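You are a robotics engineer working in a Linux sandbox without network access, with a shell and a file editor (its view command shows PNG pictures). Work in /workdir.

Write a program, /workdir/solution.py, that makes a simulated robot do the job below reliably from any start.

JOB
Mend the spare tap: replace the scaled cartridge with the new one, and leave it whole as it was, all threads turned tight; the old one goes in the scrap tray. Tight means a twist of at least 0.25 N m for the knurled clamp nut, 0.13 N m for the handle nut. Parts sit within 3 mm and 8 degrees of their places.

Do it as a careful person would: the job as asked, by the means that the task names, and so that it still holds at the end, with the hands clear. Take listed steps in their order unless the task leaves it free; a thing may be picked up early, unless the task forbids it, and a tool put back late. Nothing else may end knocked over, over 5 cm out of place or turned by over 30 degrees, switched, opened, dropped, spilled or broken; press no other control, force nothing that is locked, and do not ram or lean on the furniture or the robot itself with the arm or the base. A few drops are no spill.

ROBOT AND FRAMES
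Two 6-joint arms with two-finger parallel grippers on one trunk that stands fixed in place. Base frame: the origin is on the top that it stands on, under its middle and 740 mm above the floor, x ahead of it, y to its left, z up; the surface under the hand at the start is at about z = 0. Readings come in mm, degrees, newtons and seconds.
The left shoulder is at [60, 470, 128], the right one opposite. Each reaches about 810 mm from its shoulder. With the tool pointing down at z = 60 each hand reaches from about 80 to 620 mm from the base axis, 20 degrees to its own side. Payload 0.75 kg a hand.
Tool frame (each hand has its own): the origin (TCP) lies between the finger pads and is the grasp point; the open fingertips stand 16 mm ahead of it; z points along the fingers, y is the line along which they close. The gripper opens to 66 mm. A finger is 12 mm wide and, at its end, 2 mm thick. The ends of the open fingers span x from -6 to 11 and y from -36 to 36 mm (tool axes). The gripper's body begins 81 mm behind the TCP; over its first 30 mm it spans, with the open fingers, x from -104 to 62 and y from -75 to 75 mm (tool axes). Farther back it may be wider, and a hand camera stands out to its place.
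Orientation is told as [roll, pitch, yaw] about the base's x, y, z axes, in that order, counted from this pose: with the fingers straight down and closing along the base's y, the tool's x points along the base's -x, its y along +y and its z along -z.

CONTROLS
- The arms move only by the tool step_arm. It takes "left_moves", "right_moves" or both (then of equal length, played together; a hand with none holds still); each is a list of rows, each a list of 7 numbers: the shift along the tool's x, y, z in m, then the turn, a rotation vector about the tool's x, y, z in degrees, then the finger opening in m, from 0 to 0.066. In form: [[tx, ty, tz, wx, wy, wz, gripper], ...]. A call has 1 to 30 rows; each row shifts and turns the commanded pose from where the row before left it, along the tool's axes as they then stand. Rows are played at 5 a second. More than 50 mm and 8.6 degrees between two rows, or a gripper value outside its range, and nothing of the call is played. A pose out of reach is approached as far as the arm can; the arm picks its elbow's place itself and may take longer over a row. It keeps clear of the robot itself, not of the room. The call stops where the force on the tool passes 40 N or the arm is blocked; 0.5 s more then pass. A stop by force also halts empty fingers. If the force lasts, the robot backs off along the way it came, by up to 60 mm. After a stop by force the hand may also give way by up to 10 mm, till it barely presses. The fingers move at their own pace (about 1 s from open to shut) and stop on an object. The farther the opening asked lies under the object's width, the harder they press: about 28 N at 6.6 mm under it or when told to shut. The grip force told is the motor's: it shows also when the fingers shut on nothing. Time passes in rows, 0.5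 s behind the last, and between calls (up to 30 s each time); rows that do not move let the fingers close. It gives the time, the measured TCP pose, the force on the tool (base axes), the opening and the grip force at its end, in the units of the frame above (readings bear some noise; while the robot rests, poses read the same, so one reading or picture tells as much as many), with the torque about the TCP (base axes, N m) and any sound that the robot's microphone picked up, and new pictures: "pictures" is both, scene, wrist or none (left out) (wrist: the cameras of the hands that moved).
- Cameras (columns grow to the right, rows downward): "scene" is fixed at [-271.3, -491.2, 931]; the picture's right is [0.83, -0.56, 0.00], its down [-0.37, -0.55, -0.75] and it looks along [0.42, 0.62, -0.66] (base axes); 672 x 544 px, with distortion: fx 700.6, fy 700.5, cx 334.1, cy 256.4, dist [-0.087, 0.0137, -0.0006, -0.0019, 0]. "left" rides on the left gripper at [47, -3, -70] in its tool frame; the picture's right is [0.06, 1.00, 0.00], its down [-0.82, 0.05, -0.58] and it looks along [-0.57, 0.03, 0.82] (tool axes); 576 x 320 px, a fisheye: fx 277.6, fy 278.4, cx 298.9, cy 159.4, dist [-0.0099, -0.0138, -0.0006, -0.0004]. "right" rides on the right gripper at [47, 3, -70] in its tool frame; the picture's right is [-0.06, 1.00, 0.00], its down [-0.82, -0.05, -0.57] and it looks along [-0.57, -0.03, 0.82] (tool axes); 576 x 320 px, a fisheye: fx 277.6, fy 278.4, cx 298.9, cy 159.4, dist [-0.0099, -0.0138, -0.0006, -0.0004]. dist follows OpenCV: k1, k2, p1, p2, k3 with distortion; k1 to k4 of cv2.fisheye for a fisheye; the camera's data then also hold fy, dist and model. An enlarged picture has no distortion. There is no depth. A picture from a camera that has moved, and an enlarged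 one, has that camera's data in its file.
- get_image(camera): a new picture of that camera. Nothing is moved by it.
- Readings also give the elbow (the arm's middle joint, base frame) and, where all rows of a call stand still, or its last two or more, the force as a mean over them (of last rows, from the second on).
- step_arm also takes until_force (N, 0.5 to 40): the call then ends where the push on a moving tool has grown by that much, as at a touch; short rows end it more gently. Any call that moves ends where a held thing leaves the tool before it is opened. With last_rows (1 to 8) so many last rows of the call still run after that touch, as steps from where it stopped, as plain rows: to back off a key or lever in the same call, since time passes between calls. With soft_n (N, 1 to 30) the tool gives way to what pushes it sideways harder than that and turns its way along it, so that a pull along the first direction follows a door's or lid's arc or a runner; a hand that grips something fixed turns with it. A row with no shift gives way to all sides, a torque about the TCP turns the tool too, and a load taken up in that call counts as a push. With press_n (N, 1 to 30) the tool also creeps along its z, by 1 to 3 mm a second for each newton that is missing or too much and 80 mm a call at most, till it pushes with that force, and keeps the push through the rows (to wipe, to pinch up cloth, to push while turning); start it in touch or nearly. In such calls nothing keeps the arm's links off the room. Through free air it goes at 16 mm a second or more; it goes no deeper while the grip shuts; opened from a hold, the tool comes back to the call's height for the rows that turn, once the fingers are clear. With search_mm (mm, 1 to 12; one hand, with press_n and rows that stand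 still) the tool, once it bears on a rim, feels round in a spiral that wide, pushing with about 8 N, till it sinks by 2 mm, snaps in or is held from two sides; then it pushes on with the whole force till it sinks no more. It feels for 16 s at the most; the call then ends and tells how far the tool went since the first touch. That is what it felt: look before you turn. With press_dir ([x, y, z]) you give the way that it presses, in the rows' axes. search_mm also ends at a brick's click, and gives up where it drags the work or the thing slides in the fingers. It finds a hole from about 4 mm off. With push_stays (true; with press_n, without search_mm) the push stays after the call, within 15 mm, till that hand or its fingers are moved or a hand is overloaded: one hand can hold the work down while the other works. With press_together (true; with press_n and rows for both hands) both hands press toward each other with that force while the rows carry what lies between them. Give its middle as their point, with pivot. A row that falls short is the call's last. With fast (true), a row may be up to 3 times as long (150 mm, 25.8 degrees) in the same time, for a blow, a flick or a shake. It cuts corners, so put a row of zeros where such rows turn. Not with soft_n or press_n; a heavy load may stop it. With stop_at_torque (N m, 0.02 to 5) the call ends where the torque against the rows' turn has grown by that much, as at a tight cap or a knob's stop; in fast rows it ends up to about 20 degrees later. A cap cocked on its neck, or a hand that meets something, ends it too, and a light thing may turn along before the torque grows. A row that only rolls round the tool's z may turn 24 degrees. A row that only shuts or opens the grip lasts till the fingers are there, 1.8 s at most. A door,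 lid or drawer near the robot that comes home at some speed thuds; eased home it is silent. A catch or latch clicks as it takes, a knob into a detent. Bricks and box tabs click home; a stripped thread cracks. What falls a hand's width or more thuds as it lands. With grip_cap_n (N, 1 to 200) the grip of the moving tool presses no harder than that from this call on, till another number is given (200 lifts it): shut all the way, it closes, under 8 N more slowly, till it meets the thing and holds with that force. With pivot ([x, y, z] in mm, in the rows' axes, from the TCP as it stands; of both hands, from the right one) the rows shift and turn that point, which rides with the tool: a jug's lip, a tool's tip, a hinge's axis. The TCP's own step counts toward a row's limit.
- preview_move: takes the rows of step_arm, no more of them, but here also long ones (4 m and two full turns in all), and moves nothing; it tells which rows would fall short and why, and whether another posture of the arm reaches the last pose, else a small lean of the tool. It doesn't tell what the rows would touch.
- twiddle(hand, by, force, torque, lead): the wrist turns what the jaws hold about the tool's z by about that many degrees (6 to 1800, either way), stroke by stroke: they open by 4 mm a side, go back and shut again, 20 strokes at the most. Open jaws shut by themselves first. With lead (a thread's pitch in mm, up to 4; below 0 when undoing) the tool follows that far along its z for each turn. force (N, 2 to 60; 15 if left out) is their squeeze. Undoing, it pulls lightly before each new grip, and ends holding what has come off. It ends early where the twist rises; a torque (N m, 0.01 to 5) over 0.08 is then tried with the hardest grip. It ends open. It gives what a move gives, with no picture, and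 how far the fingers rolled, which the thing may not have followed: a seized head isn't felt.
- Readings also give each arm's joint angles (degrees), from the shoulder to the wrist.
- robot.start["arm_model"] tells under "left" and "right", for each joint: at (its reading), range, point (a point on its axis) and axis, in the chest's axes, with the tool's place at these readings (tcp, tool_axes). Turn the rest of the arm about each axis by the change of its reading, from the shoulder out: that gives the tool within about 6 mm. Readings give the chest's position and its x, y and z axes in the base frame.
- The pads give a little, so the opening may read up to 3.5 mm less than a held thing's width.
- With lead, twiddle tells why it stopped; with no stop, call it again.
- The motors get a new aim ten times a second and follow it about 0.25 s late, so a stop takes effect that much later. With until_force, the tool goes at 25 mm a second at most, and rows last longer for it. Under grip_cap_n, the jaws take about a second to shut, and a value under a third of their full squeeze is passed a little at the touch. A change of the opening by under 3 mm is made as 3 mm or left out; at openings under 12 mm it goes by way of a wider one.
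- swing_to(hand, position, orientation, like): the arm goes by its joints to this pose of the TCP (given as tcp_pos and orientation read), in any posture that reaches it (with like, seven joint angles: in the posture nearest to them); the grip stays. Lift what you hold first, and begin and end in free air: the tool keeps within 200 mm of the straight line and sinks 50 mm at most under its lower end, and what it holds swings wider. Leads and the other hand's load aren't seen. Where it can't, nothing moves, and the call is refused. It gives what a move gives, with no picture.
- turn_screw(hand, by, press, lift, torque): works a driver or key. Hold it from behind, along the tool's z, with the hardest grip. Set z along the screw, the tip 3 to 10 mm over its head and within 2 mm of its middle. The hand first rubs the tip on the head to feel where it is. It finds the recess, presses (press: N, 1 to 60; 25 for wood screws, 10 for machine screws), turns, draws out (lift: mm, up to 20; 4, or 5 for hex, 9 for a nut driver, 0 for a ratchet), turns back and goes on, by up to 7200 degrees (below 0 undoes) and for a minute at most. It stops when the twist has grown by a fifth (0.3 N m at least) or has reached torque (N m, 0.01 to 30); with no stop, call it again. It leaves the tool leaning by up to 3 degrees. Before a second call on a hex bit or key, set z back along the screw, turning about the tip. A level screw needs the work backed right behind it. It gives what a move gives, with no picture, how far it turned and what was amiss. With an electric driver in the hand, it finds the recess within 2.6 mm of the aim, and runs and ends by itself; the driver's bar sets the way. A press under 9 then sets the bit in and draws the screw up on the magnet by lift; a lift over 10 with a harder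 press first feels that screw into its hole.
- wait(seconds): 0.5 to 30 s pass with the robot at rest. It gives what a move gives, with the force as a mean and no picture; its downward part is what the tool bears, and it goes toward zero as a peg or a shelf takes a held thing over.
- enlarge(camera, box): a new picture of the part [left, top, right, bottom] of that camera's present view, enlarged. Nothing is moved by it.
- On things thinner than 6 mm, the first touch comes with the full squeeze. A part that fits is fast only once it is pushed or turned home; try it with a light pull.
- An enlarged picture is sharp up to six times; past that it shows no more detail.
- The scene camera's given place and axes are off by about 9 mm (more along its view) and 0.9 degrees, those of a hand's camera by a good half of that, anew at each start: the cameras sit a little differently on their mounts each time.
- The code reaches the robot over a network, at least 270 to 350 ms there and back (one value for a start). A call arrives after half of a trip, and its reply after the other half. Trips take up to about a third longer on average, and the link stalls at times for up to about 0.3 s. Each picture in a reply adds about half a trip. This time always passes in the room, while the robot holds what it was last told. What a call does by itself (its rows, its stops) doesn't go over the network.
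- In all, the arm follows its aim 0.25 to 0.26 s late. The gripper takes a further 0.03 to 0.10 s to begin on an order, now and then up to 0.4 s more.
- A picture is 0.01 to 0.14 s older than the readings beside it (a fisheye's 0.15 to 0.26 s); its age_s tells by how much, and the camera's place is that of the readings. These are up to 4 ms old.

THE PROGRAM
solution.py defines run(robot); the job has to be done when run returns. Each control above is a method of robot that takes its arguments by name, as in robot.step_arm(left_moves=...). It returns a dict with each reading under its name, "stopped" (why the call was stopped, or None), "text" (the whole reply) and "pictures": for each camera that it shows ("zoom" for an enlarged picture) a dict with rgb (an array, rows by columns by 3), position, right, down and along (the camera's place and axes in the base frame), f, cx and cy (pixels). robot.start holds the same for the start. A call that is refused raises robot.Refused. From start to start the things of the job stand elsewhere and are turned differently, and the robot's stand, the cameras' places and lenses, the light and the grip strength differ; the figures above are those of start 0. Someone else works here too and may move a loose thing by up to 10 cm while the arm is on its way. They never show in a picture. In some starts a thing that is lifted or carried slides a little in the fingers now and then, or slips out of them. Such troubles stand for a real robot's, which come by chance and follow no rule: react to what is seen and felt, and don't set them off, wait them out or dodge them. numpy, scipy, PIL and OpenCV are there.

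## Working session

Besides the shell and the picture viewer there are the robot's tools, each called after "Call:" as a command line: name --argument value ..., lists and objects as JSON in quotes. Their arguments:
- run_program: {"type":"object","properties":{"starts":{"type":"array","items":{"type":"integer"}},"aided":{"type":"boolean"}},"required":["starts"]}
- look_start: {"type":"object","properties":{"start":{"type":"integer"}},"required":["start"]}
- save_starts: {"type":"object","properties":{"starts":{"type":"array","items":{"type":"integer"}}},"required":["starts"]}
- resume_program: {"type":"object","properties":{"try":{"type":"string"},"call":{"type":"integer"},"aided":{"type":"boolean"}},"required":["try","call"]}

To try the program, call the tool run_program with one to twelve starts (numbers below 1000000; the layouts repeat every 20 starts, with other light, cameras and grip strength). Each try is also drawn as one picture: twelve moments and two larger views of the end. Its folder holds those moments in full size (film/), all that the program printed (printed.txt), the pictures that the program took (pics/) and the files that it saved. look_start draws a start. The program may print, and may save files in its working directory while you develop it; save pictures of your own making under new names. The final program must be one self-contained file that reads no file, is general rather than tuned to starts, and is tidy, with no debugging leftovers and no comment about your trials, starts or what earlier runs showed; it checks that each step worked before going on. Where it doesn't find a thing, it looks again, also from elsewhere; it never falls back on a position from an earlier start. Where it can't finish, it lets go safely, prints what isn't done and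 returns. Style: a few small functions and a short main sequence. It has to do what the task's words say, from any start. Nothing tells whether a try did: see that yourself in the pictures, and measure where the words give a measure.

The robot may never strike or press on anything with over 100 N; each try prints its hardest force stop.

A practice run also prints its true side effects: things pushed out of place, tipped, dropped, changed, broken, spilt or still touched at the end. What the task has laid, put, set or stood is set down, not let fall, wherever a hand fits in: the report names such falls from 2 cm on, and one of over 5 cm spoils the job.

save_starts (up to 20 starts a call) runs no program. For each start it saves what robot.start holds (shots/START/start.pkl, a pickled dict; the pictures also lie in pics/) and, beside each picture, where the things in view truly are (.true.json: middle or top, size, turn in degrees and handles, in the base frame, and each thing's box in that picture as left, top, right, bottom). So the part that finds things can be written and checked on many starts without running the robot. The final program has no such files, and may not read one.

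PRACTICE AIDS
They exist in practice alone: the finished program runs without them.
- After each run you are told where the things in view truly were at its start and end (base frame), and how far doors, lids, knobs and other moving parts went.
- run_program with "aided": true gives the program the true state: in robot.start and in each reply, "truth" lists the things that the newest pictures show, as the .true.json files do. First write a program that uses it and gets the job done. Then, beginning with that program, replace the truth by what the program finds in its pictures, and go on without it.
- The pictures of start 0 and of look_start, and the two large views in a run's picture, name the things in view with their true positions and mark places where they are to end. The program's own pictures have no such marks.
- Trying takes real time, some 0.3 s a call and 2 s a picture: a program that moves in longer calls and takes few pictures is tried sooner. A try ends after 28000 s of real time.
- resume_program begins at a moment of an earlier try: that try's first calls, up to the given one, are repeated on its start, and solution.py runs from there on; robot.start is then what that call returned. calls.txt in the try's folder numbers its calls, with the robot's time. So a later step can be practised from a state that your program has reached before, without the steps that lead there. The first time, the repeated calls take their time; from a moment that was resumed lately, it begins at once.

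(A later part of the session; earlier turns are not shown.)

```bash
cd /workdir; for s in 1 2 5 6 14; do echo "=== $s"; grep -nE "RAISES|Trying|#|STATE|FAILED|TROUBLE" runs/032_start$s/out.txt | cut -c1-200 | grep -v "STATE remove"; done
```

```text
=== 1
9:STATE cal call 32
45:  # 129 step_arm ['heard: pop']
59: take_off RAISES Trouble('the stop ring does not come off') n 158
60:Trying again: the stop ring does not come off.
73:TROUBLE n 158 p [261.75 139.02 144.57] tilt [-0.13 -0.3 ] yaw 86.9 F [ 2.  -1.4  8.2] M [0.21 0.16 0.01] w 31.9 dz 0.21
86:STATE trouble1 call 159
120:  sight RAISES Trouble("the tap's slab is not where it was") n 252
121: take_off RAISES Trouble("the tap's slab is not where it was") n 252
122:Trying again: the tap's slab is not where it was.
141:TROUBLE n 252 p [259.88 143.72 189.71] tilt [ -0.13 -28.57] yaw -62.3 F [-0.5  0.   2. ] M [0.22 0.05 0.01] w 66.0 dz 1.91
154:STATE trouble2 call 253
160:  sight RAISES Trouble("the tap's slab is not where it was") n 267
161: take_off RAISES Trouble("the tap's slab is not where it was") n 267
162:Trying again: the tap's slab is not where it was.
181:TROUBLE n 267 p [259.96 144.81 191.11] tilt [  0.29 -29.07] yaw -62.7 F [-0.4  0.5  3.4] M [0.13 0.14 0.04] w 66.0 dz 2.66
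194:STATE trouble3 call 268
200:  sight RAISES Trouble("the tap's slab is not where it was") n 282
201: take_off RAISES Trouble("the tap's slab is not where it was") n 282
223:FAILED n 282 p [259.   143.64 190.6 ] tilt [  0.2 -28.8] yaw -62.5 F [-0.1 -0.7  4.3] M [0.14 0.16 0.01] w 66.0 dz 2.12
236:STATE failed call 284
=== 2
9:STATE cal call 32
43:  # 144 step_arm ['heard: pop']
96: set_down RAISES Trouble('the old cartridge could not be set down') n 290
97:Trying again: the old cartridge could not be set down.
110:TROUBLE n 290 p [326.86 -39.73  63.  ] tilt [  0.49 -19.15] yaw -62.2 F [ 1.1 -1.4  2.2] M [ 0.19  0.05 -0.02] w 19.5 dz 11.69
121:STATE trouble1 call 291
128:Trying again: the old cartridge is not in the fingers.
138:TROUBLE n 309 p [275.55 187.01 334.07] tilt [  0.29 -12.08] yaw -90.1 F [ 2.1 -1.7 -2.3] M [-0.09 -0.16  0.05] w 65.7 dz 2.94
150:STATE trouble2 call 310
168:FAILED n 322 p [274.54 184.89 330.24] tilt [ -0.01 -11.69] yaw -90.3 F [ 1.4 -1.3 -2.9] M [-0.02 -0.08  0.05] w 65.7 dz -0.78
180:STATE failed call 324
=== 5
9:STATE cal call 32
43:  # 116 step_arm ['heard: pop']
95:STATE scrap old cartridge call 263
103:  # 288 step_arm ['the left upper arm leant on something, up to 36 N', 'hardest press of base, trunk or arm so far: 36 N', 'stops so far: 1', 'stopped in row 20 (left hand): the arm was blocked (u
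104:  set_down RAISES Trouble('the arm was stopped (stopped in row 20 (left hand): the arm was blocked (upper arm on something outside); the commanded pose is now the measured one)') n 288
105: pick_up RAISES Trouble('the arm was stopped (stopped in row 20 (left hand): the arm was blocked (upper arm on something outside); the commanded pose is now the measured one)') n 288
106:Trying again: the arm was stopped (stopped in row 20 (left hand): the arm was blocked (upper arm on something outside); the commanded pose is now the measured one).
143:TROUBLE n 288 p [138.33 202.55 228.22] tilt [  0.06 -32.91] yaw -93.8 F [-0.9  3.3 -2.9] M [ 0.08  0.09 -0.07] w 19.4 dz 0.00
155:STATE trouble1 call 289
156:  # 290 step_arm ['hardest press of base, trunk or arm so far: 36 N', 'stops so far: 1']
157:  # 291 step_arm ['hardest press of base, trunk or arm so far: 36 N', 'stops so far: 1']
158:  # 292 step_arm ['hardest press of base, trunk or arm so far: 36 N', 'stops so far: 1']
159:  # 293 step_arm ['hardest press of base, trunk or arm so far: 36 N', 'stops so far: 1']
160:  # 294 step_arm ['hardest press of base, trunk or arm so far: 36 N', 'stops so far: 1']
162:  # 295 step_arm ['hardest press of base, trunk or arm so far: 36 N', 'stops so far: 1']
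163:  # 296 step_arm ['hardest press of base, trunk or arm so far: 36 N', 'stops so far: 1']
164:  # 297 step_arm ['hardest press of base, trunk or arm so far: 36 N', 'stops so far: 1']
167:  sight RAISES Trouble("the tap's slab is not where it was") n 299
168: put_on RAISES Trouble("the tap's slab is not where it was") n 299
169:Trying again: the tap's slab is not where it was.
191:TROUBLE n 299 p [266.19 209.17 188.84] tilt [  0.2  -34.84] yaw -55.0 F [-0.9 -0.9  2.8] M [ 0.14  0.11 -0.04] w 19.4 dz 1.82
202:STATE trouble2 call 300
203:  # 301 step_arm ['hardest press of base, trunk or arm so far: 36 N', 'stops so far: 1']
204:  # 302 step_arm ['hardest press of base, trunk or arm so far: 36 N', 'stops so far: 1']
205:  # 303 step_arm ['hardest press of base, trunk or arm so far: 36 N', 'stops so far: 1']
206:  # 304 step_arm ['hardest press of base, trunk or arm so far: 36 N', 'stops so far: 1']
207:  # 305 step_arm ['hardest press of base, trunk or arm so far: 36 N', 'stops so far: 1']
209:  # 306 step_arm ['hardest press of base, trunk or arm so far: 36 N', 'stops so far: 1']
210:  # 307 step_arm ['hardest press of base, trunk or arm so far: 36 N', 'stops so far: 1']
213:  sight RAISES Trouble("the tap's slab is not where it was") n 309
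214: put_on RAISES Trouble("the tap's slab is not where it was") n 309
239:FAILED n 309 p [263.71 212.27 190.1 ] tilt [  0.31 -34.7 ] yaw -56.2 F [0.9 0.3 2.2] M [ 0.16  0.08 -0.03] w 19.4 dz 2.08
250:STATE failed call 311
=== 6
9:STATE cal call 32
39:  # 107 step_arm ['stopped in row 9 (left hand): the held thing left the tool; the commanded pose is now the measured one']
40: set_down RAISES Trouble('the arm was stopped (stopped in row 9 (left hand): the held thing left the tool; the commanded pose is now the measured one)') n 107
41:Trying again: the arm was stopped (stopped in row 9 (left hand): the held thing left the tool; the commanded pose is now the measured one).
72:TROUBLE n 107 p [311.26 247.15 228.08] tilt [ 0.29 -0.  ] yaw 38.3 F [ 0.1 -0.8  1.5] M [0.02 0.1  0.  ] w 0.0 dz 0.00
83:STATE trouble1 call 108
94:  locate RAISES Trouble('the handle was not found') n 134
95: pick_up RAISES Trouble('the handle was not found') n 134
96:Trying again: the handle was not found.
114:TROUBLE n 134 p [160.11  92.6  296.34] tilt [  0.42 -14.05] yaw -50.4 F [ 1.4 -7.4  5.2] M [0.21 0.13 0.03] w 65.5 dz -4.78
126:STATE trouble2 call 135
137:  locate RAISES Trouble('the handle was not found') n 161
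138: pick_up RAISES Trouble('the handle was not found') n 161
159:FAILED n 161 p [158.22  92.31 298.83] tilt [  0.04 -14.65] yaw -50.2 F [ 2.  -7.7  4.2] M [0.16 0.11 0.01] w 65.5 dz -1.83
171:STATE failed call 163
=== 14
9:STATE cal call 32
44:  # 147 step_arm ['heard: pop']
95:STATE scrap old cartridge call 325
100:  # 348 step_arm ['the left upper arm leant on something, up to 49 N', 'hardest press of base, trunk or arm so far: 49 N', 'stops so far: 1', 'stopped in row 20 (left hand): the arm was blocked (u
101:  set_down RAISES Trouble('the arm was stopped (stopped in row 20 (left hand): the arm was blocked (upper arm on something outside); the commanded pose is now the measured one)') n 348
102: pick_up RAISES Trouble('the arm was stopped (stopped in row 20 (left hand): the arm was blocked (upper arm on something outside); the commanded pose is now the measured one)') n 348
103:Trying again: the arm was stopped (stopped in row 20 (left hand): the arm was blocked (upper arm on something outside); the commanded pose is now the measured one).
140:TROUBLE n 348 p [140.56 199.53 231.23] tilt [  0.67 -33.89] yaw -94.3 F [-1.4  1.1 -4.2] M [-0.16 -0.16  0.03] w 19.7 dz 0.00
152:STATE trouble1 call 349
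153:  # 350 step_arm ['hardest press of base, trunk or arm so far: 49 N', 'stops so far: 1']
154:  # 351 step_arm ['the left upper arm leant on something, up to 5 N', 'hardest press of base, trunk or arm so far: 49 N', 'stops so far: 1']
156:  # 352 step_arm ['hardest press of base, trunk or arm so far: 49 N', 'stops so far: 1']
157:  # 353 step_arm ['hardest press of base, trunk or arm so far: 49 N', 'stops so far: 1']
158:  # 354 step_arm ['hardest press of base, trunk or arm so far: 49 N', 'stops so far: 1']
161:  sight RAISES Trouble("the tap's slab is not where it was") n 356
162: put_on RAISES Trouble("the tap's slab is not where it was") n 356
163:Trying again: the tap's slab is not where it was.
185:TROUBLE n 356 p [279.51 206.05 188.18] tilt [  0.19 -35.11] yaw -156.3 F [ 1.1 -0.6  2.3] M [ 0.03  0.23 -0.1 ] w 19.7 dz 2.42
196:STATE trouble2 call 357
197:  # 358 step_arm ['hardest press of base, trunk or arm so far: 49 N', 'stops so far: 1']
198:  # 359 step_arm ['hardest press of base, trunk or arm so far: 49 N', 'stops so far: 1']
199:  # 360 step_arm ['hardest press of base, trunk or arm so far: 49 N', 'stops so far: 1']
200:  # 361 step_arm ['hardest press of base, trunk or arm so far: 49 N', 'stops so far: 1']
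201:  # 362 step_arm ['hardest press of base, trunk or arm so far: 49 N', 'stops so far: 1']
202:  # 363 step_arm ['hardest press of base, trunk or arm so far: 49 N', 'stops so far: 1']
203:  # 364 step_arm ['hardest press of base, trunk or arm so far: 49 N', 'stops so far: 1']
205:  # 365 step_arm ['hardest press of base, trunk or arm so far: 49 N', 'stops so far: 1']
206:  # 366 step_arm ['hardest press of base, trunk or arm so far: 49 N', 'stops so far: 1']
207:  # 367 step_arm ['hardest press of base, trunk or arm so far: 49 N', 'stops so far: 1']
208:  # 368 step_arm ['hardest press of base, trunk or arm so far: 49 N', 'stops so far: 1']
209:  # 369 step_arm ['hardest press of base, trunk or arm so far: 49 N', 'stops so far: 1']
213:  # 372 step_arm ['hardest press of base, trunk or arm so far: 49 N', 'stops so far: 1']
214:  # 373 step_arm ['hardest press of base, trunk or arm so far: 49 N', 'stops so far: 1']
215:  # 374 step_arm ['hardest press of base, trunk or arm so far: 49 N', 'stops so far: 1']
219:STATE refit new cartridge call 376
220:  # 377 step_arm ['hardest press of base, trunk or arm so far: 49 N', 'stops so far: 1']
221:  # 378 step_arm ['hardest press of base, trunk or arm so far: 49 N', 'stops so far: 1']
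222:  # 379 step_arm ['hardest press of base, trunk or arm so far: 49 N', 'stops so far: 1']
225:  # 381 step_arm ['hardest press of base, trunk or arm so far: 49 N', 'stops so far: 1']
226:  # 382 step_arm ['hardest press of base, trunk or arm so far: 49 N', 'stops so far: 1']
227:  # 383 step_arm ['hardest press of base, trunk or arm so far: 49 N', 'stops so far: 1']
228:  # 384 step_arm ['hardest press of base, trunk or arm so far: 49 N', 'stops so far: 1']
229:  # 385 step_arm ['hardest press of base, trunk or arm so far: 49 N', 'stops so far: 1']
230:  # 386 step_arm ['hardest press of base, trunk or arm so far: 49 N', 'stops so far: 1']
231:  # 387 step_arm ['hardest press of base, trunk or arm so far: 49 N', 'stops so far: 1']
233:  # 388 step_arm ['hardest press of base, trunk or arm so far: 49 N', 'stops so far: 1']
235:  # 389 step_arm ['hardest press of base, trunk or arm so far: 49 N', 'stops so far: 1', 'stopped in row 1 (left hand): the held thing left the tool; the commanded pose is now the measured one']
236: put_on RAISES Trouble('the arm was stopped (stopped in row 1 (left hand): the held thing left the tool; the commanded pose is now the measured one)') n 389
237:Trying again: the arm was stopped (stopped in row 1 (left hand): the held thing left the tool; the commanded pose is now the measured one).
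265:TROUBLE n 389 p [249.43 532.23  58.47] tilt [-0.2   0.49] yaw 0.2 F [0.3 0.4 1.3] M [-0.09  0.23  0.02] w 0.0 dz 0.00
277:STATE trouble3 call 390
278:  # 391 step_arm ['hardest press of base, trunk or arm so far: 49 N', 'stops so far: 1']
279:  # 392 step_arm ['hardest press of base, trunk or arm so far: 49 N', 'stops so far: 1']
280:  # 393 step_arm ['hardest press of base, trunk or arm so far: 49 N', 'stops so far: 1']
281:  # 394 step_arm ['hardest press of base, trunk or arm so far: 49 N', 'stops so far: 1']
282:  # 395 step_arm ['hardest press of base, trunk or arm so far: 49 N', 'stops so far: 1']
286:  # 398 step_arm ['hardest press of base, trunk or arm so far: 49 N', 'stops so far: 1']
287:  # 399 step_arm ['hardest press of base, trunk or arm so far: 49 N', 'stops so far: 1']
288:  # 400 step_arm ['hardest press of base, trunk or arm so far: 49 N', 'stops so far: 1']
291:  # 402 step_arm ['hardest press of base, trunk or arm so far: 49 N', 'stops so far: 1']
292:  # 403 step_arm ['hardest press of base, trunk or arm so far: 49 N', 'stops so far: 1']
293:  # 404 step_arm ['hardest press of base, trunk or arm so far: 49 N', 'stops so far: 1']
294:  # 405 step_arm ['hardest press of base, trunk or arm so far: 49 N', 'stops so far: 1']
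295:  # 406 step_arm ['hardest press of base, trunk or arm so far: 49 N', 'stops so far: 1']
296:  # 407 step_arm ['hardest press of base, trunk or arm so far: 49 N', 'stops so far: 1']
297:  # 408 step_arm ['hardest press of base, trunk or arm so far: 49 N', 'stops so far: 1']
298:  # 409 step_arm ['hardest press of base, trunk or arm so far: 49 N', 'stops so far: 1']
300:  # 410 step_arm ['hardest press of base, trunk or arm so far: 49 N', 'stops so far: 1']
302:  # 411 step_arm ['hardest press of base, trunk or arm so far: 49 N', 'stops so far: 1']
303:  # 412 step_arm ['hardest press of base, trunk or arm so far: 49 N', 'stops so far: 1']
304:  # 413 step_arm ['hardest press of base, trunk or arm so far: 49 N', 'stops so far: 1']
308:  # 416 step_arm ['hardest press of base, trunk or arm so far: 49 N', 'stops so far: 1']
309:  # 417 step_arm ['hardest press of base, trunk or arm so far: 49 N', 'stops so far: 1']
310:  # 418 step_arm ['hardest press of base, trunk or arm so far: 49 N', 'stops so far: 1']
314:  # 421 step_arm ['hardest press of base, trunk or arm so far: 49 N', 'stops so far: 1']
315:  # 422 step_arm ['hardest press of base, trunk or arm so far: 49 N', 'stops so far: 1']
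316:  # 423 step_arm ['hardest press of base, trunk or arm so far: 49 N', 'stops so far: 1']
317:  # 424 step_arm ['hardest press of base, trunk or arm so far: 49 N', 'stops so far: 1']
318:  # 425 step_arm ['hardest press of base, trunk or arm so far: 49 N', 'stops so far: 1']
321:  # 427 step_arm ['hardest press of base, trunk or arm so far: 49 N', 'stops so far: 1']
322:  # 428 step_arm ['hardest press of base, trunk or arm so far: 49 N', 'stops so far: 1']
323:  # 429 step_arm ['hardest press of base, trunk or arm so far: 49 N', 'stops so far: 1']
324:  # 430 step_arm ['hardest press of base, trunk or arm so far: 49 N', 'stops so far: 1']
325:  # 431 step_arm ['hardest press of base, trunk or arm so far: 49 N', 'stops so far: 1']
326:  # 432 step_arm ['hardest press of base, trunk or arm so far: 49 N', 'stops so far: 1']
327:  # 433 step_arm ['hardest press of base, trunk or arm so far: 49 N', 'stops so far: 1']
328:  # 434 step_arm ['hardest press of base, trunk or arm so far: 49 N', 'stops so far: 1']
329:  # 435 step_arm ['hardest press of base, trunk or arm so far: 49 N', 'stops so far: 1']
330:  # 436 step_arm ['hardest press of base, trunk or arm so far: 49 N', 'stops so far: 1']
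331:  # 437 step_arm ['hardest press of base, trunk or arm so far: 49 N', 'stops so far: 1']
335:  # 439 step_arm ['hardest press of base, trunk or arm so far: 49 N', 'stops so far: 1']
< truncated lines 177-237 >
...  # 504 step_arm ['hardest press of base, trunk or arm so far: 49 N', 'stops so far: 1']
425:  # 505 step_arm ['hardest press of base, trunk or arm so far: 49 N', 'stops so far: 1']
426:  # 506 step_arm ['hardest press of base, trunk or arm so far: 49 N', 'stops so far: 1']
430:STATE refit clamp nut call 508
431:  # 509 step_arm ['hardest press of base, trunk or arm so far: 49 N', 'stops so far: 1']
432:  # 510 step_arm ['hardest press of base, trunk or arm so far: 49 N', 'stops so far: 1']
433:  # 511 step_arm ['hardest press of base, trunk or arm so far: 49 N', 'stops so far: 1']
436:  # 513 step_arm ['hardest press of base, trunk or arm so far: 49 N', 'stops so far: 1']
437:  # 514 step_arm ['hardest press of base, trunk or arm so far: 49 N', 'stops so far: 1']
438:  # 515 step_arm ['hardest press of base, trunk or arm so far: 49 N', 'stops so far: 1']
439:  # 516 step_arm ['hardest press of base, trunk or arm so far: 49 N', 'stops so far: 1']
440:  # 517 step_arm ['hardest press of base, trunk or arm so far: 49 N', 'stops so far: 1']
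441:  # 518 step_arm ['hardest press of base, trunk or arm so far: 49 N', 'stops so far: 1']
442:  # 519 step_arm ['hardest press of base, trunk or arm so far: 49 N', 'stops so far: 1']
443:  # 520 step_arm ['hardest press of base, trunk or arm so far: 49 N', 'stops so far: 1']
444:  # 521 step_arm ['hardest press of base, trunk or arm so far: 49 N', 'stops so far: 1']
445:  # 522 step_arm ['hardest press of base, trunk or arm so far: 49 N', 'stops so far: 1']
447:  # 523 step_arm ['hardest press of base, trunk or arm so far: 49 N', 'stops so far: 1']
449:  # 524 step_arm ['hardest press of base, trunk or arm so far: 49 N', 'stops so far: 1']
450:  # 525 step_arm ['hardest press of base, trunk or arm so far: 49 N', 'stops so far: 1']
451:  # 526 step_arm ['hardest press of base, trunk or arm so far: 49 N', 'stops so far: 1']
455:  # 529 step_arm ['hardest press of base, trunk or arm so far: 49 N', 'stops so far: 1']
459:  # 532 step_arm ['hardest press of base, trunk or arm so far: 49 N', 'stops so far: 1']
460:  # 533 step_arm ['hardest press of base, trunk or arm so far: 49 N', 'stops so far: 1']
461:  # 534 step_arm ['hardest press of base, trunk or arm so far: 49 N', 'stops so far: 1']
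462:  # 535 step_arm ['hardest press of base, trunk or arm so far: 49 N', 'stops so far: 1']
463:  # 536 step_arm ['hardest press of base, trunk or arm so far: 49 N', 'stops so far: 1']
464:  # 537 step_arm ['hardest press of base, trunk or arm so far: 49 N', 'stops so far: 1']
465:  # 538 step_arm ['hardest press of base, trunk or arm so far: 49 N', 'stops so far: 1']
466:  # 539 step_arm ['hardest press of base, trunk or arm so far: 49 N', 'stops so far: 1']
467:  # 540 step_arm ['hardest press of base, trunk or arm so far: 49 N', 'stops so far: 1']
468:  # 541 step_arm ['hardest press of base, trunk or arm so far: 49 N', 'stops so far: 1']
469:  # 542 step_arm ['hardest press of base, trunk or arm so far: 49 N', 'stops so far: 1']
470:  # 543 step_arm ['hardest press of base, trunk or arm so far: 49 N', 'stops so far: 1']
473:  # 545 step_arm ['hardest press of base, trunk or arm so far: 49 N', 'stops so far: 1']
474:  # 546 step_arm ['hardest press of base, trunk or arm so far: 49 N', 'stops so far: 1']
475:  # 547 step_arm ['hardest press of base, trunk or arm so far: 49 N', 'stops so far: 1']
476:  # 548 step_arm ['hardest press of base, trunk or arm so far: 49 N', 'stops so far: 1']
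477:  # 549 step_arm ['hardest press of base, trunk or arm so far: 49 N', 'stops so far: 1']
478:  # 550 step_arm ['hardest press of base, trunk or arm so far: 49 N', 'stops so far: 1']
479:  # 551 step_arm ['hardest press of base, trunk or arm so far: 49 N', 'stops so far: 1']
480:  # 552 step_arm ['hardest press of base, trunk or arm so far: 49 N', 'stops so far: 1']
481:  # 553 step_arm ['hardest press of base, trunk or arm so far: 49 N', 'stops so far: 1']
482:  # 554 step_arm ['hardest press of base, trunk or arm so far: 49 N', 'stops so far: 1']
486:  # 556 step_arm ['hardest press of base, trunk or arm so far: 49 N', 'stops so far: 1']
487:  # 557 step_arm ['hardest press of base, trunk or arm so far: 49 N', 'stops so far: 1']
489:  # 558 step_arm ['hardest press of base, trunk or arm so far: 49 N', 'stops so far: 1']
490:  # 559 step_arm ['hardest press of base, trunk or arm so far: 49 N', 'stops so far: 1']
491:  # 560 step_arm ['hardest press of base, trunk or arm so far: 49 N', 'stops so far: 1']
495:STATE refit stop ring call 562
496:  # 563 step_arm ['hardest press of base, trunk or arm so far: 49 N', 'stops so far: 1']
497:  # 564 step_arm ['hardest press of base, trunk or arm so far: 49 N', 'stops so far: 1']
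498:  # 565 step_arm ['hardest press of base, trunk or arm so far: 49 N', 'stops so far: 1']
501:  # 567 step_arm ['hardest press of base, trunk or arm so far: 49 N', 'stops so far: 1']
502:  # 568 step_arm ['hardest press of base, trunk or arm so far: 49 N', 'stops so far: 1']
503:  # 569 step_arm ['hardest press of base, trunk or arm so far: 49 N', 'stops so far: 1']
504:  # 570 step_arm ['hardest press of base, trunk or arm so far: 49 N', 'stops so far: 1']
506:  # 571 step_arm ['hardest press of base, trunk or arm so far: 49 N', 'stops so far: 1']
508:  # 572 step_arm ['hardest press of base, trunk or arm so far: 49 N', 'stops so far: 1']
509:  # 573 step_arm ['hardest press of base, trunk or arm so far: 49 N', 'stops so far: 1']
513:  # 576 step_arm ['hardest press of base, trunk or arm so far: 49 N', 'stops so far: 1']
514:  # 577 step_arm ['hardest press of base, trunk or arm so far: 49 N', 'stops so far: 1']
518:  # 580 step_arm ['hardest press of base, trunk or arm so far: 49 N', 'stops so far: 1']
519:  # 581 step_arm ['hardest press of base, trunk or arm so far: 49 N', 'stops so far: 1']
520:  # 582 step_arm ['hardest press of base, trunk or arm so far: 49 N', 'stops so far: 1']
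521:  # 583 step_arm ['hardest press of base, trunk or arm so far: 49 N', 'stops so far: 1']
524:  # 585 step_arm ['hardest press of base, trunk or arm so far: 49 N', 'stops so far: 1']
525:  # 586 step_arm ['hardest press of base, trunk or arm so far: 49 N', 'stops so far: 1']
526:  # 587 step_arm ['hardest press of base, trunk or arm so far: 49 N', 'stops so far: 1']
527:  # 588 step_arm ['hardest press of base, trunk or arm so far: 49 N', 'stops so far: 1']
528:  # 589 step_arm ['hardest press of base, trunk or arm so far: 49 N', 'stops so far: 1']
529:  # 590 step_arm ['hardest press of base, trunk or arm so far: 49 N', 'stops so far: 1']
530:  # 591 step_arm ['hardest press of base, trunk or arm so far: 49 N', 'stops so far: 1']
531:  # 592 step_arm ['hardest press of base, trunk or arm so far: 49 N', 'stops so far: 1']
532:  # 593 step_arm ['hardest press of base, trunk or arm so far: 49 N', 'stops so far: 1']
533:  # 594 step_arm ['hardest press of base, trunk or arm so far: 49 N', 'stops so far: 1']
534:  # 595 step_arm ['hardest press of base, trunk or arm so far: 49 N', 'stops so far: 1']
535:  # 596 step_arm ['hardest press of base, trunk or arm so far: 49 N', 'stops so far: 1']
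536:  # 597 step_arm ['hardest press of base, trunk or arm so far: 49 N', 'stops so far: 1']
537:  # 598 step_arm ['hardest press of base, trunk or arm so far: 49 N', 'stops so far: 1']
538:  # 599 step_arm ['hardest press of base, trunk or arm so far: 49 N', 'stops so far: 1']
539:  # 600 step_arm ['hardest press of base, trunk or arm so far: 49 N', 'stops so far: 1']
540:  # 601 step_arm ['hardest press of base, trunk or arm so far: 49 N', 'stops so far: 1']
541:  # 602 step_arm ['hardest press of base, trunk or arm so far: 49 N', 'stops so far: 1']
542:  # 603 step_arm ['hardest press of base, trunk or arm so far: 49 N', 'stops so far: 1']
543:  # 604 step_arm ['hardest press of base, trunk or arm so far: 49 N', 'stops so far: 1']
544:  # 605 step_arm ['hardest press of base, trunk or arm so far: 49 N', 'stops so far: 1']
545:  # 606 step_arm ['hardest press of base, trunk or arm so far: 49 N', 'stops so far: 1']
549:  # 608 step_arm ['hardest press of base, trunk or arm so far: 49 N', 'stops so far: 1']
550:  # 609 step_arm ['hardest press of base, trunk or arm so far: 49 N', 'stops so far: 1']
552:  # 610 step_arm ['hardest press of base, trunk or arm so far: 49 N', 'stops so far: 1']
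553:  # 611 step_arm ['hardest press of base, trunk or arm so far: 49 N', 'stops so far: 1']
554:  # 612 step_arm ['hardest press of base, trunk or arm so far: 49 N', 'stops so far: 1']
556:  # 614 step_arm ['hardest press of base, trunk or arm so far: 49 N', 'stops so far: 1']
557:  # 615 step_arm ['hardest press of base, trunk or arm so far: 49 N', 'stops so far: 1']
558:  # 616 step_arm ['hardest press of base, trunk or arm so far: 49 N', 'stops so far: 1']
559:  # 617 step_arm ['hardest press of base, trunk or arm so far: 49 N', 'stops so far: 1']
560:  # 618 step_arm ['hardest press of base, trunk or arm so far: 49 N', 'stops so far: 1']
561:  # 619 step_arm ['hardest press of base, trunk or arm so far: 49 N', 'stops so far: 1']
562:  # 620 step_arm ['hardest press of base, trunk or arm so far: 49 N', 'stops so far: 1']
563:  # 621 step_arm ['hardest press of base, trunk or arm so far: 49 N', 'stops so far: 1']
564:  # 622 step_arm ['hardest press of base, trunk or arm so far: 49 N', 'stops so far: 1']
565:  # 623 step_arm ['hardest press of base, trunk or arm so far: 49 N', 'stops so far: 1']
566:  # 624 step_arm ['hardest press of base, trunk or arm so far: 49 N', 'stops so far: 1']
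567:  # 625 step_arm ['hardest press of base, trunk or arm so far: 49 N', 'stops so far: 1']
568:  # 626 step_arm ['heard: snap', 'hardest press of base, trunk or arm so far: 49 N', 'stops so far: 1']
571:  # 627 step_arm ['hardest press of base, trunk or arm so far: 49 N', 'stops so far: 1']
572:  # 628 step_arm ['hardest press of base, trunk or arm so far: 49 N', 'stops so far: 1']
573:  # 629 step_arm ['hardest press of base, trunk or arm so far: 49 N', 'stops so far: 1']
577:STATE refit dome cover call 631
578:  # 632 step_arm ['hardest press of base, trunk or arm so far: 49 N', 'stops so far: 1']
579:  # 633 step_arm ['hardest press of base, trunk or arm so far: 49 N', 'stops so far: 1']
580:  # 634 step_arm ['hardest press of base, trunk or arm so far: 49 N', 'stops so far: 1']
583:  # 636 step_arm ['hardest press of base, trunk or arm so far: 49 N', 'stops so far: 1']
584:  # 637 step_arm ['hardest press of base, trunk or arm so far: 49 N', 'stops so far: 1']
585:  # 638 step_arm ['hardest press of base, trunk or arm so far: 49 N', 'stops so far: 1']
586:  # 639 step_arm ['hardest press of base, trunk or arm so far: 49 N', 'stops so far: 1']
587:  # 640 step_arm ['hardest press of base, trunk or arm so far: 49 N', 'stops so far: 1']
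588:  # 641 step_arm ['hardest press of base, trunk or arm so far: 49 N', 'stops so far: 1']
589:  # 642 step_arm ['hardest press of base, trunk or arm so far: 49 N', 'stops so far: 1']
591:  # 643 step_arm ['hardest press of base, trunk or arm so far: 49 N', 'stops so far: 1']
593:  # 644 step_arm ['hardest press of base, trunk or arm so far: 49 N', 'stops so far: 1', 'stopped in row 5 (left hand): the held thing left the tool; the commanded pose is now the measured one']
594: put_on RAISES Trouble('the arm was stopped (stopped in row 5 (left hand): the held thing left the tool; the commanded pose is now the measured one)') n 644
595:Trying again: the arm was stopped (stopped in row 5 (left hand): the held thing left the tool; the commanded pose is now the measured one).
623:TROUBLE n 644 p [314.71 455.15 119.16] tilt [0.27 7.57] yaw -57.6 F [-2.1 -0.1 -1. ] M [ 0.05 -0.09 -0.03] w 0.0 dz 0.00
634:STATE trouble4 call 645
635:  # 646 step_arm ['hardest press of base, trunk or arm so far: 49 N', 'stops so far: 1']
636:  # 647 step_arm ['hardest press of base, trunk or arm so far: 49 N', 'stops so far: 1']
637:  # 648 step_arm ['hardest press of base, trunk or arm so far: 49 N', 'stops so far: 1']
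638:  # 649 step_arm ['hardest press of base, trunk or arm so far: 49 N', 'stops so far: 1']
639:  # 650 step_arm ['hardest press of base, trunk or arm so far: 49 N', 'stops so far: 1']
643:  # 653 step_arm ['hardest press of base, trunk or arm so far: 49 N', 'stops so far: 1']
644:  # 654 step_arm ['hardest press of base, trunk or arm so far: 49 N', 'stops so far: 1']
645:  # 655 step_arm ['hardest press of base, trunk or arm so far: 49 N', 'stops so far: 1']
647:  # 657 step_arm ['hardest press of base, trunk or arm so far: 49 N', 'stops so far: 1']
648:  # 658 step_arm ['hardest press of base, trunk or arm so far: 49 N', 'stops so far: 1']
650:  # 661 step_arm ['hardest press of base, trunk or arm so far: 49 N', 'stops so far: 1']
652:  # 664 step_arm ['hardest press of base, trunk or arm so far: 49 N', 'stops so far: 1']
653:  # 666 step_arm ['hardest press of base, trunk or arm so far: 49 N', 'stops so far: 1']
655:  # 669 step_arm ['hardest press of base, trunk or arm so far: 49 N', 'stops so far: 1']
658:  locate RAISES Trouble('the handle was not found') n 672
659: pick_up RAISES Trouble('the handle was not found') n 672
660:Trying again: the handle was not found.
678:TROUBLE n 672 p [158.29 141.94 301.44] tilt [ -0.4  -14.69] yaw -50.2 F [ 1.2 -5.5  4.5] M [ 0.12  0.07 -0.05] w 66.0 dz 2.18
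690:STATE trouble5 call 673
691:  # 674 step_arm ['hardest press of base, trunk or arm so far: 49 N', 'stops so far: 1']
692:  # 675 step_arm ['hardest press of base, trunk or arm so far: 49 N', 'stops so far: 1']
693:  # 676 step_arm ['hardest press of base, trunk or arm so far: 49 N', 'stops so far: 1']
694:  # 677 step_arm ['hardest press of base, trunk or arm so far: 49 N', 'stops so far: 1']
695:  # 678 step_arm ['hardest press of base, trunk or arm so far: 49 N', 'stops so far: 1']
699:  # 681 step_arm ['hardest press of base, trunk or arm so far: 49 N', 'stops so far: 1']
700:  # 682 step_arm ['hardest press of base, trunk or arm so far: 49 N', 'stops so far: 1']
701:  # 683 step_arm ['hardest press of base, trunk or arm so far: 49 N', 'stops so far: 1']
703:  # 685 step_arm ['hardest press of base, trunk or arm so far: 49 N', 'stops so far: 1']
704:  # 686 step_arm ['hardest press of base, trunk or arm so far: 49 N', 'stops so far: 1']
707:  # 690 step_arm ['hardest press of base, trunk or arm so far: 49 N', 'stops so far: 1']
709:  # 693 step_arm ['hardest press of base, trunk or arm so far: 49 N', 'stops so far: 1']
710:  # 695 step_arm ['hardest press of base, trunk or arm so far: 49 N', 'stops so far: 1']
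712:  # 698 step_arm ['hardest press of base, trunk or arm so far: 49 N', 'stops so far: 1']
714:  locate RAISES Trouble('the handle was not found') n 700
715: pick_up RAISES Trouble('the handle was not found') n 700
736:FAILED n 700 p [158.89 143.55 298.43] tilt [ -0.49 -14.89] yaw -50.3 F [ 2.5 -5.9  4.2] M [0.17 0.12 0.  ] w 66.0 dz -1.11
748:STATE failed call 702
```

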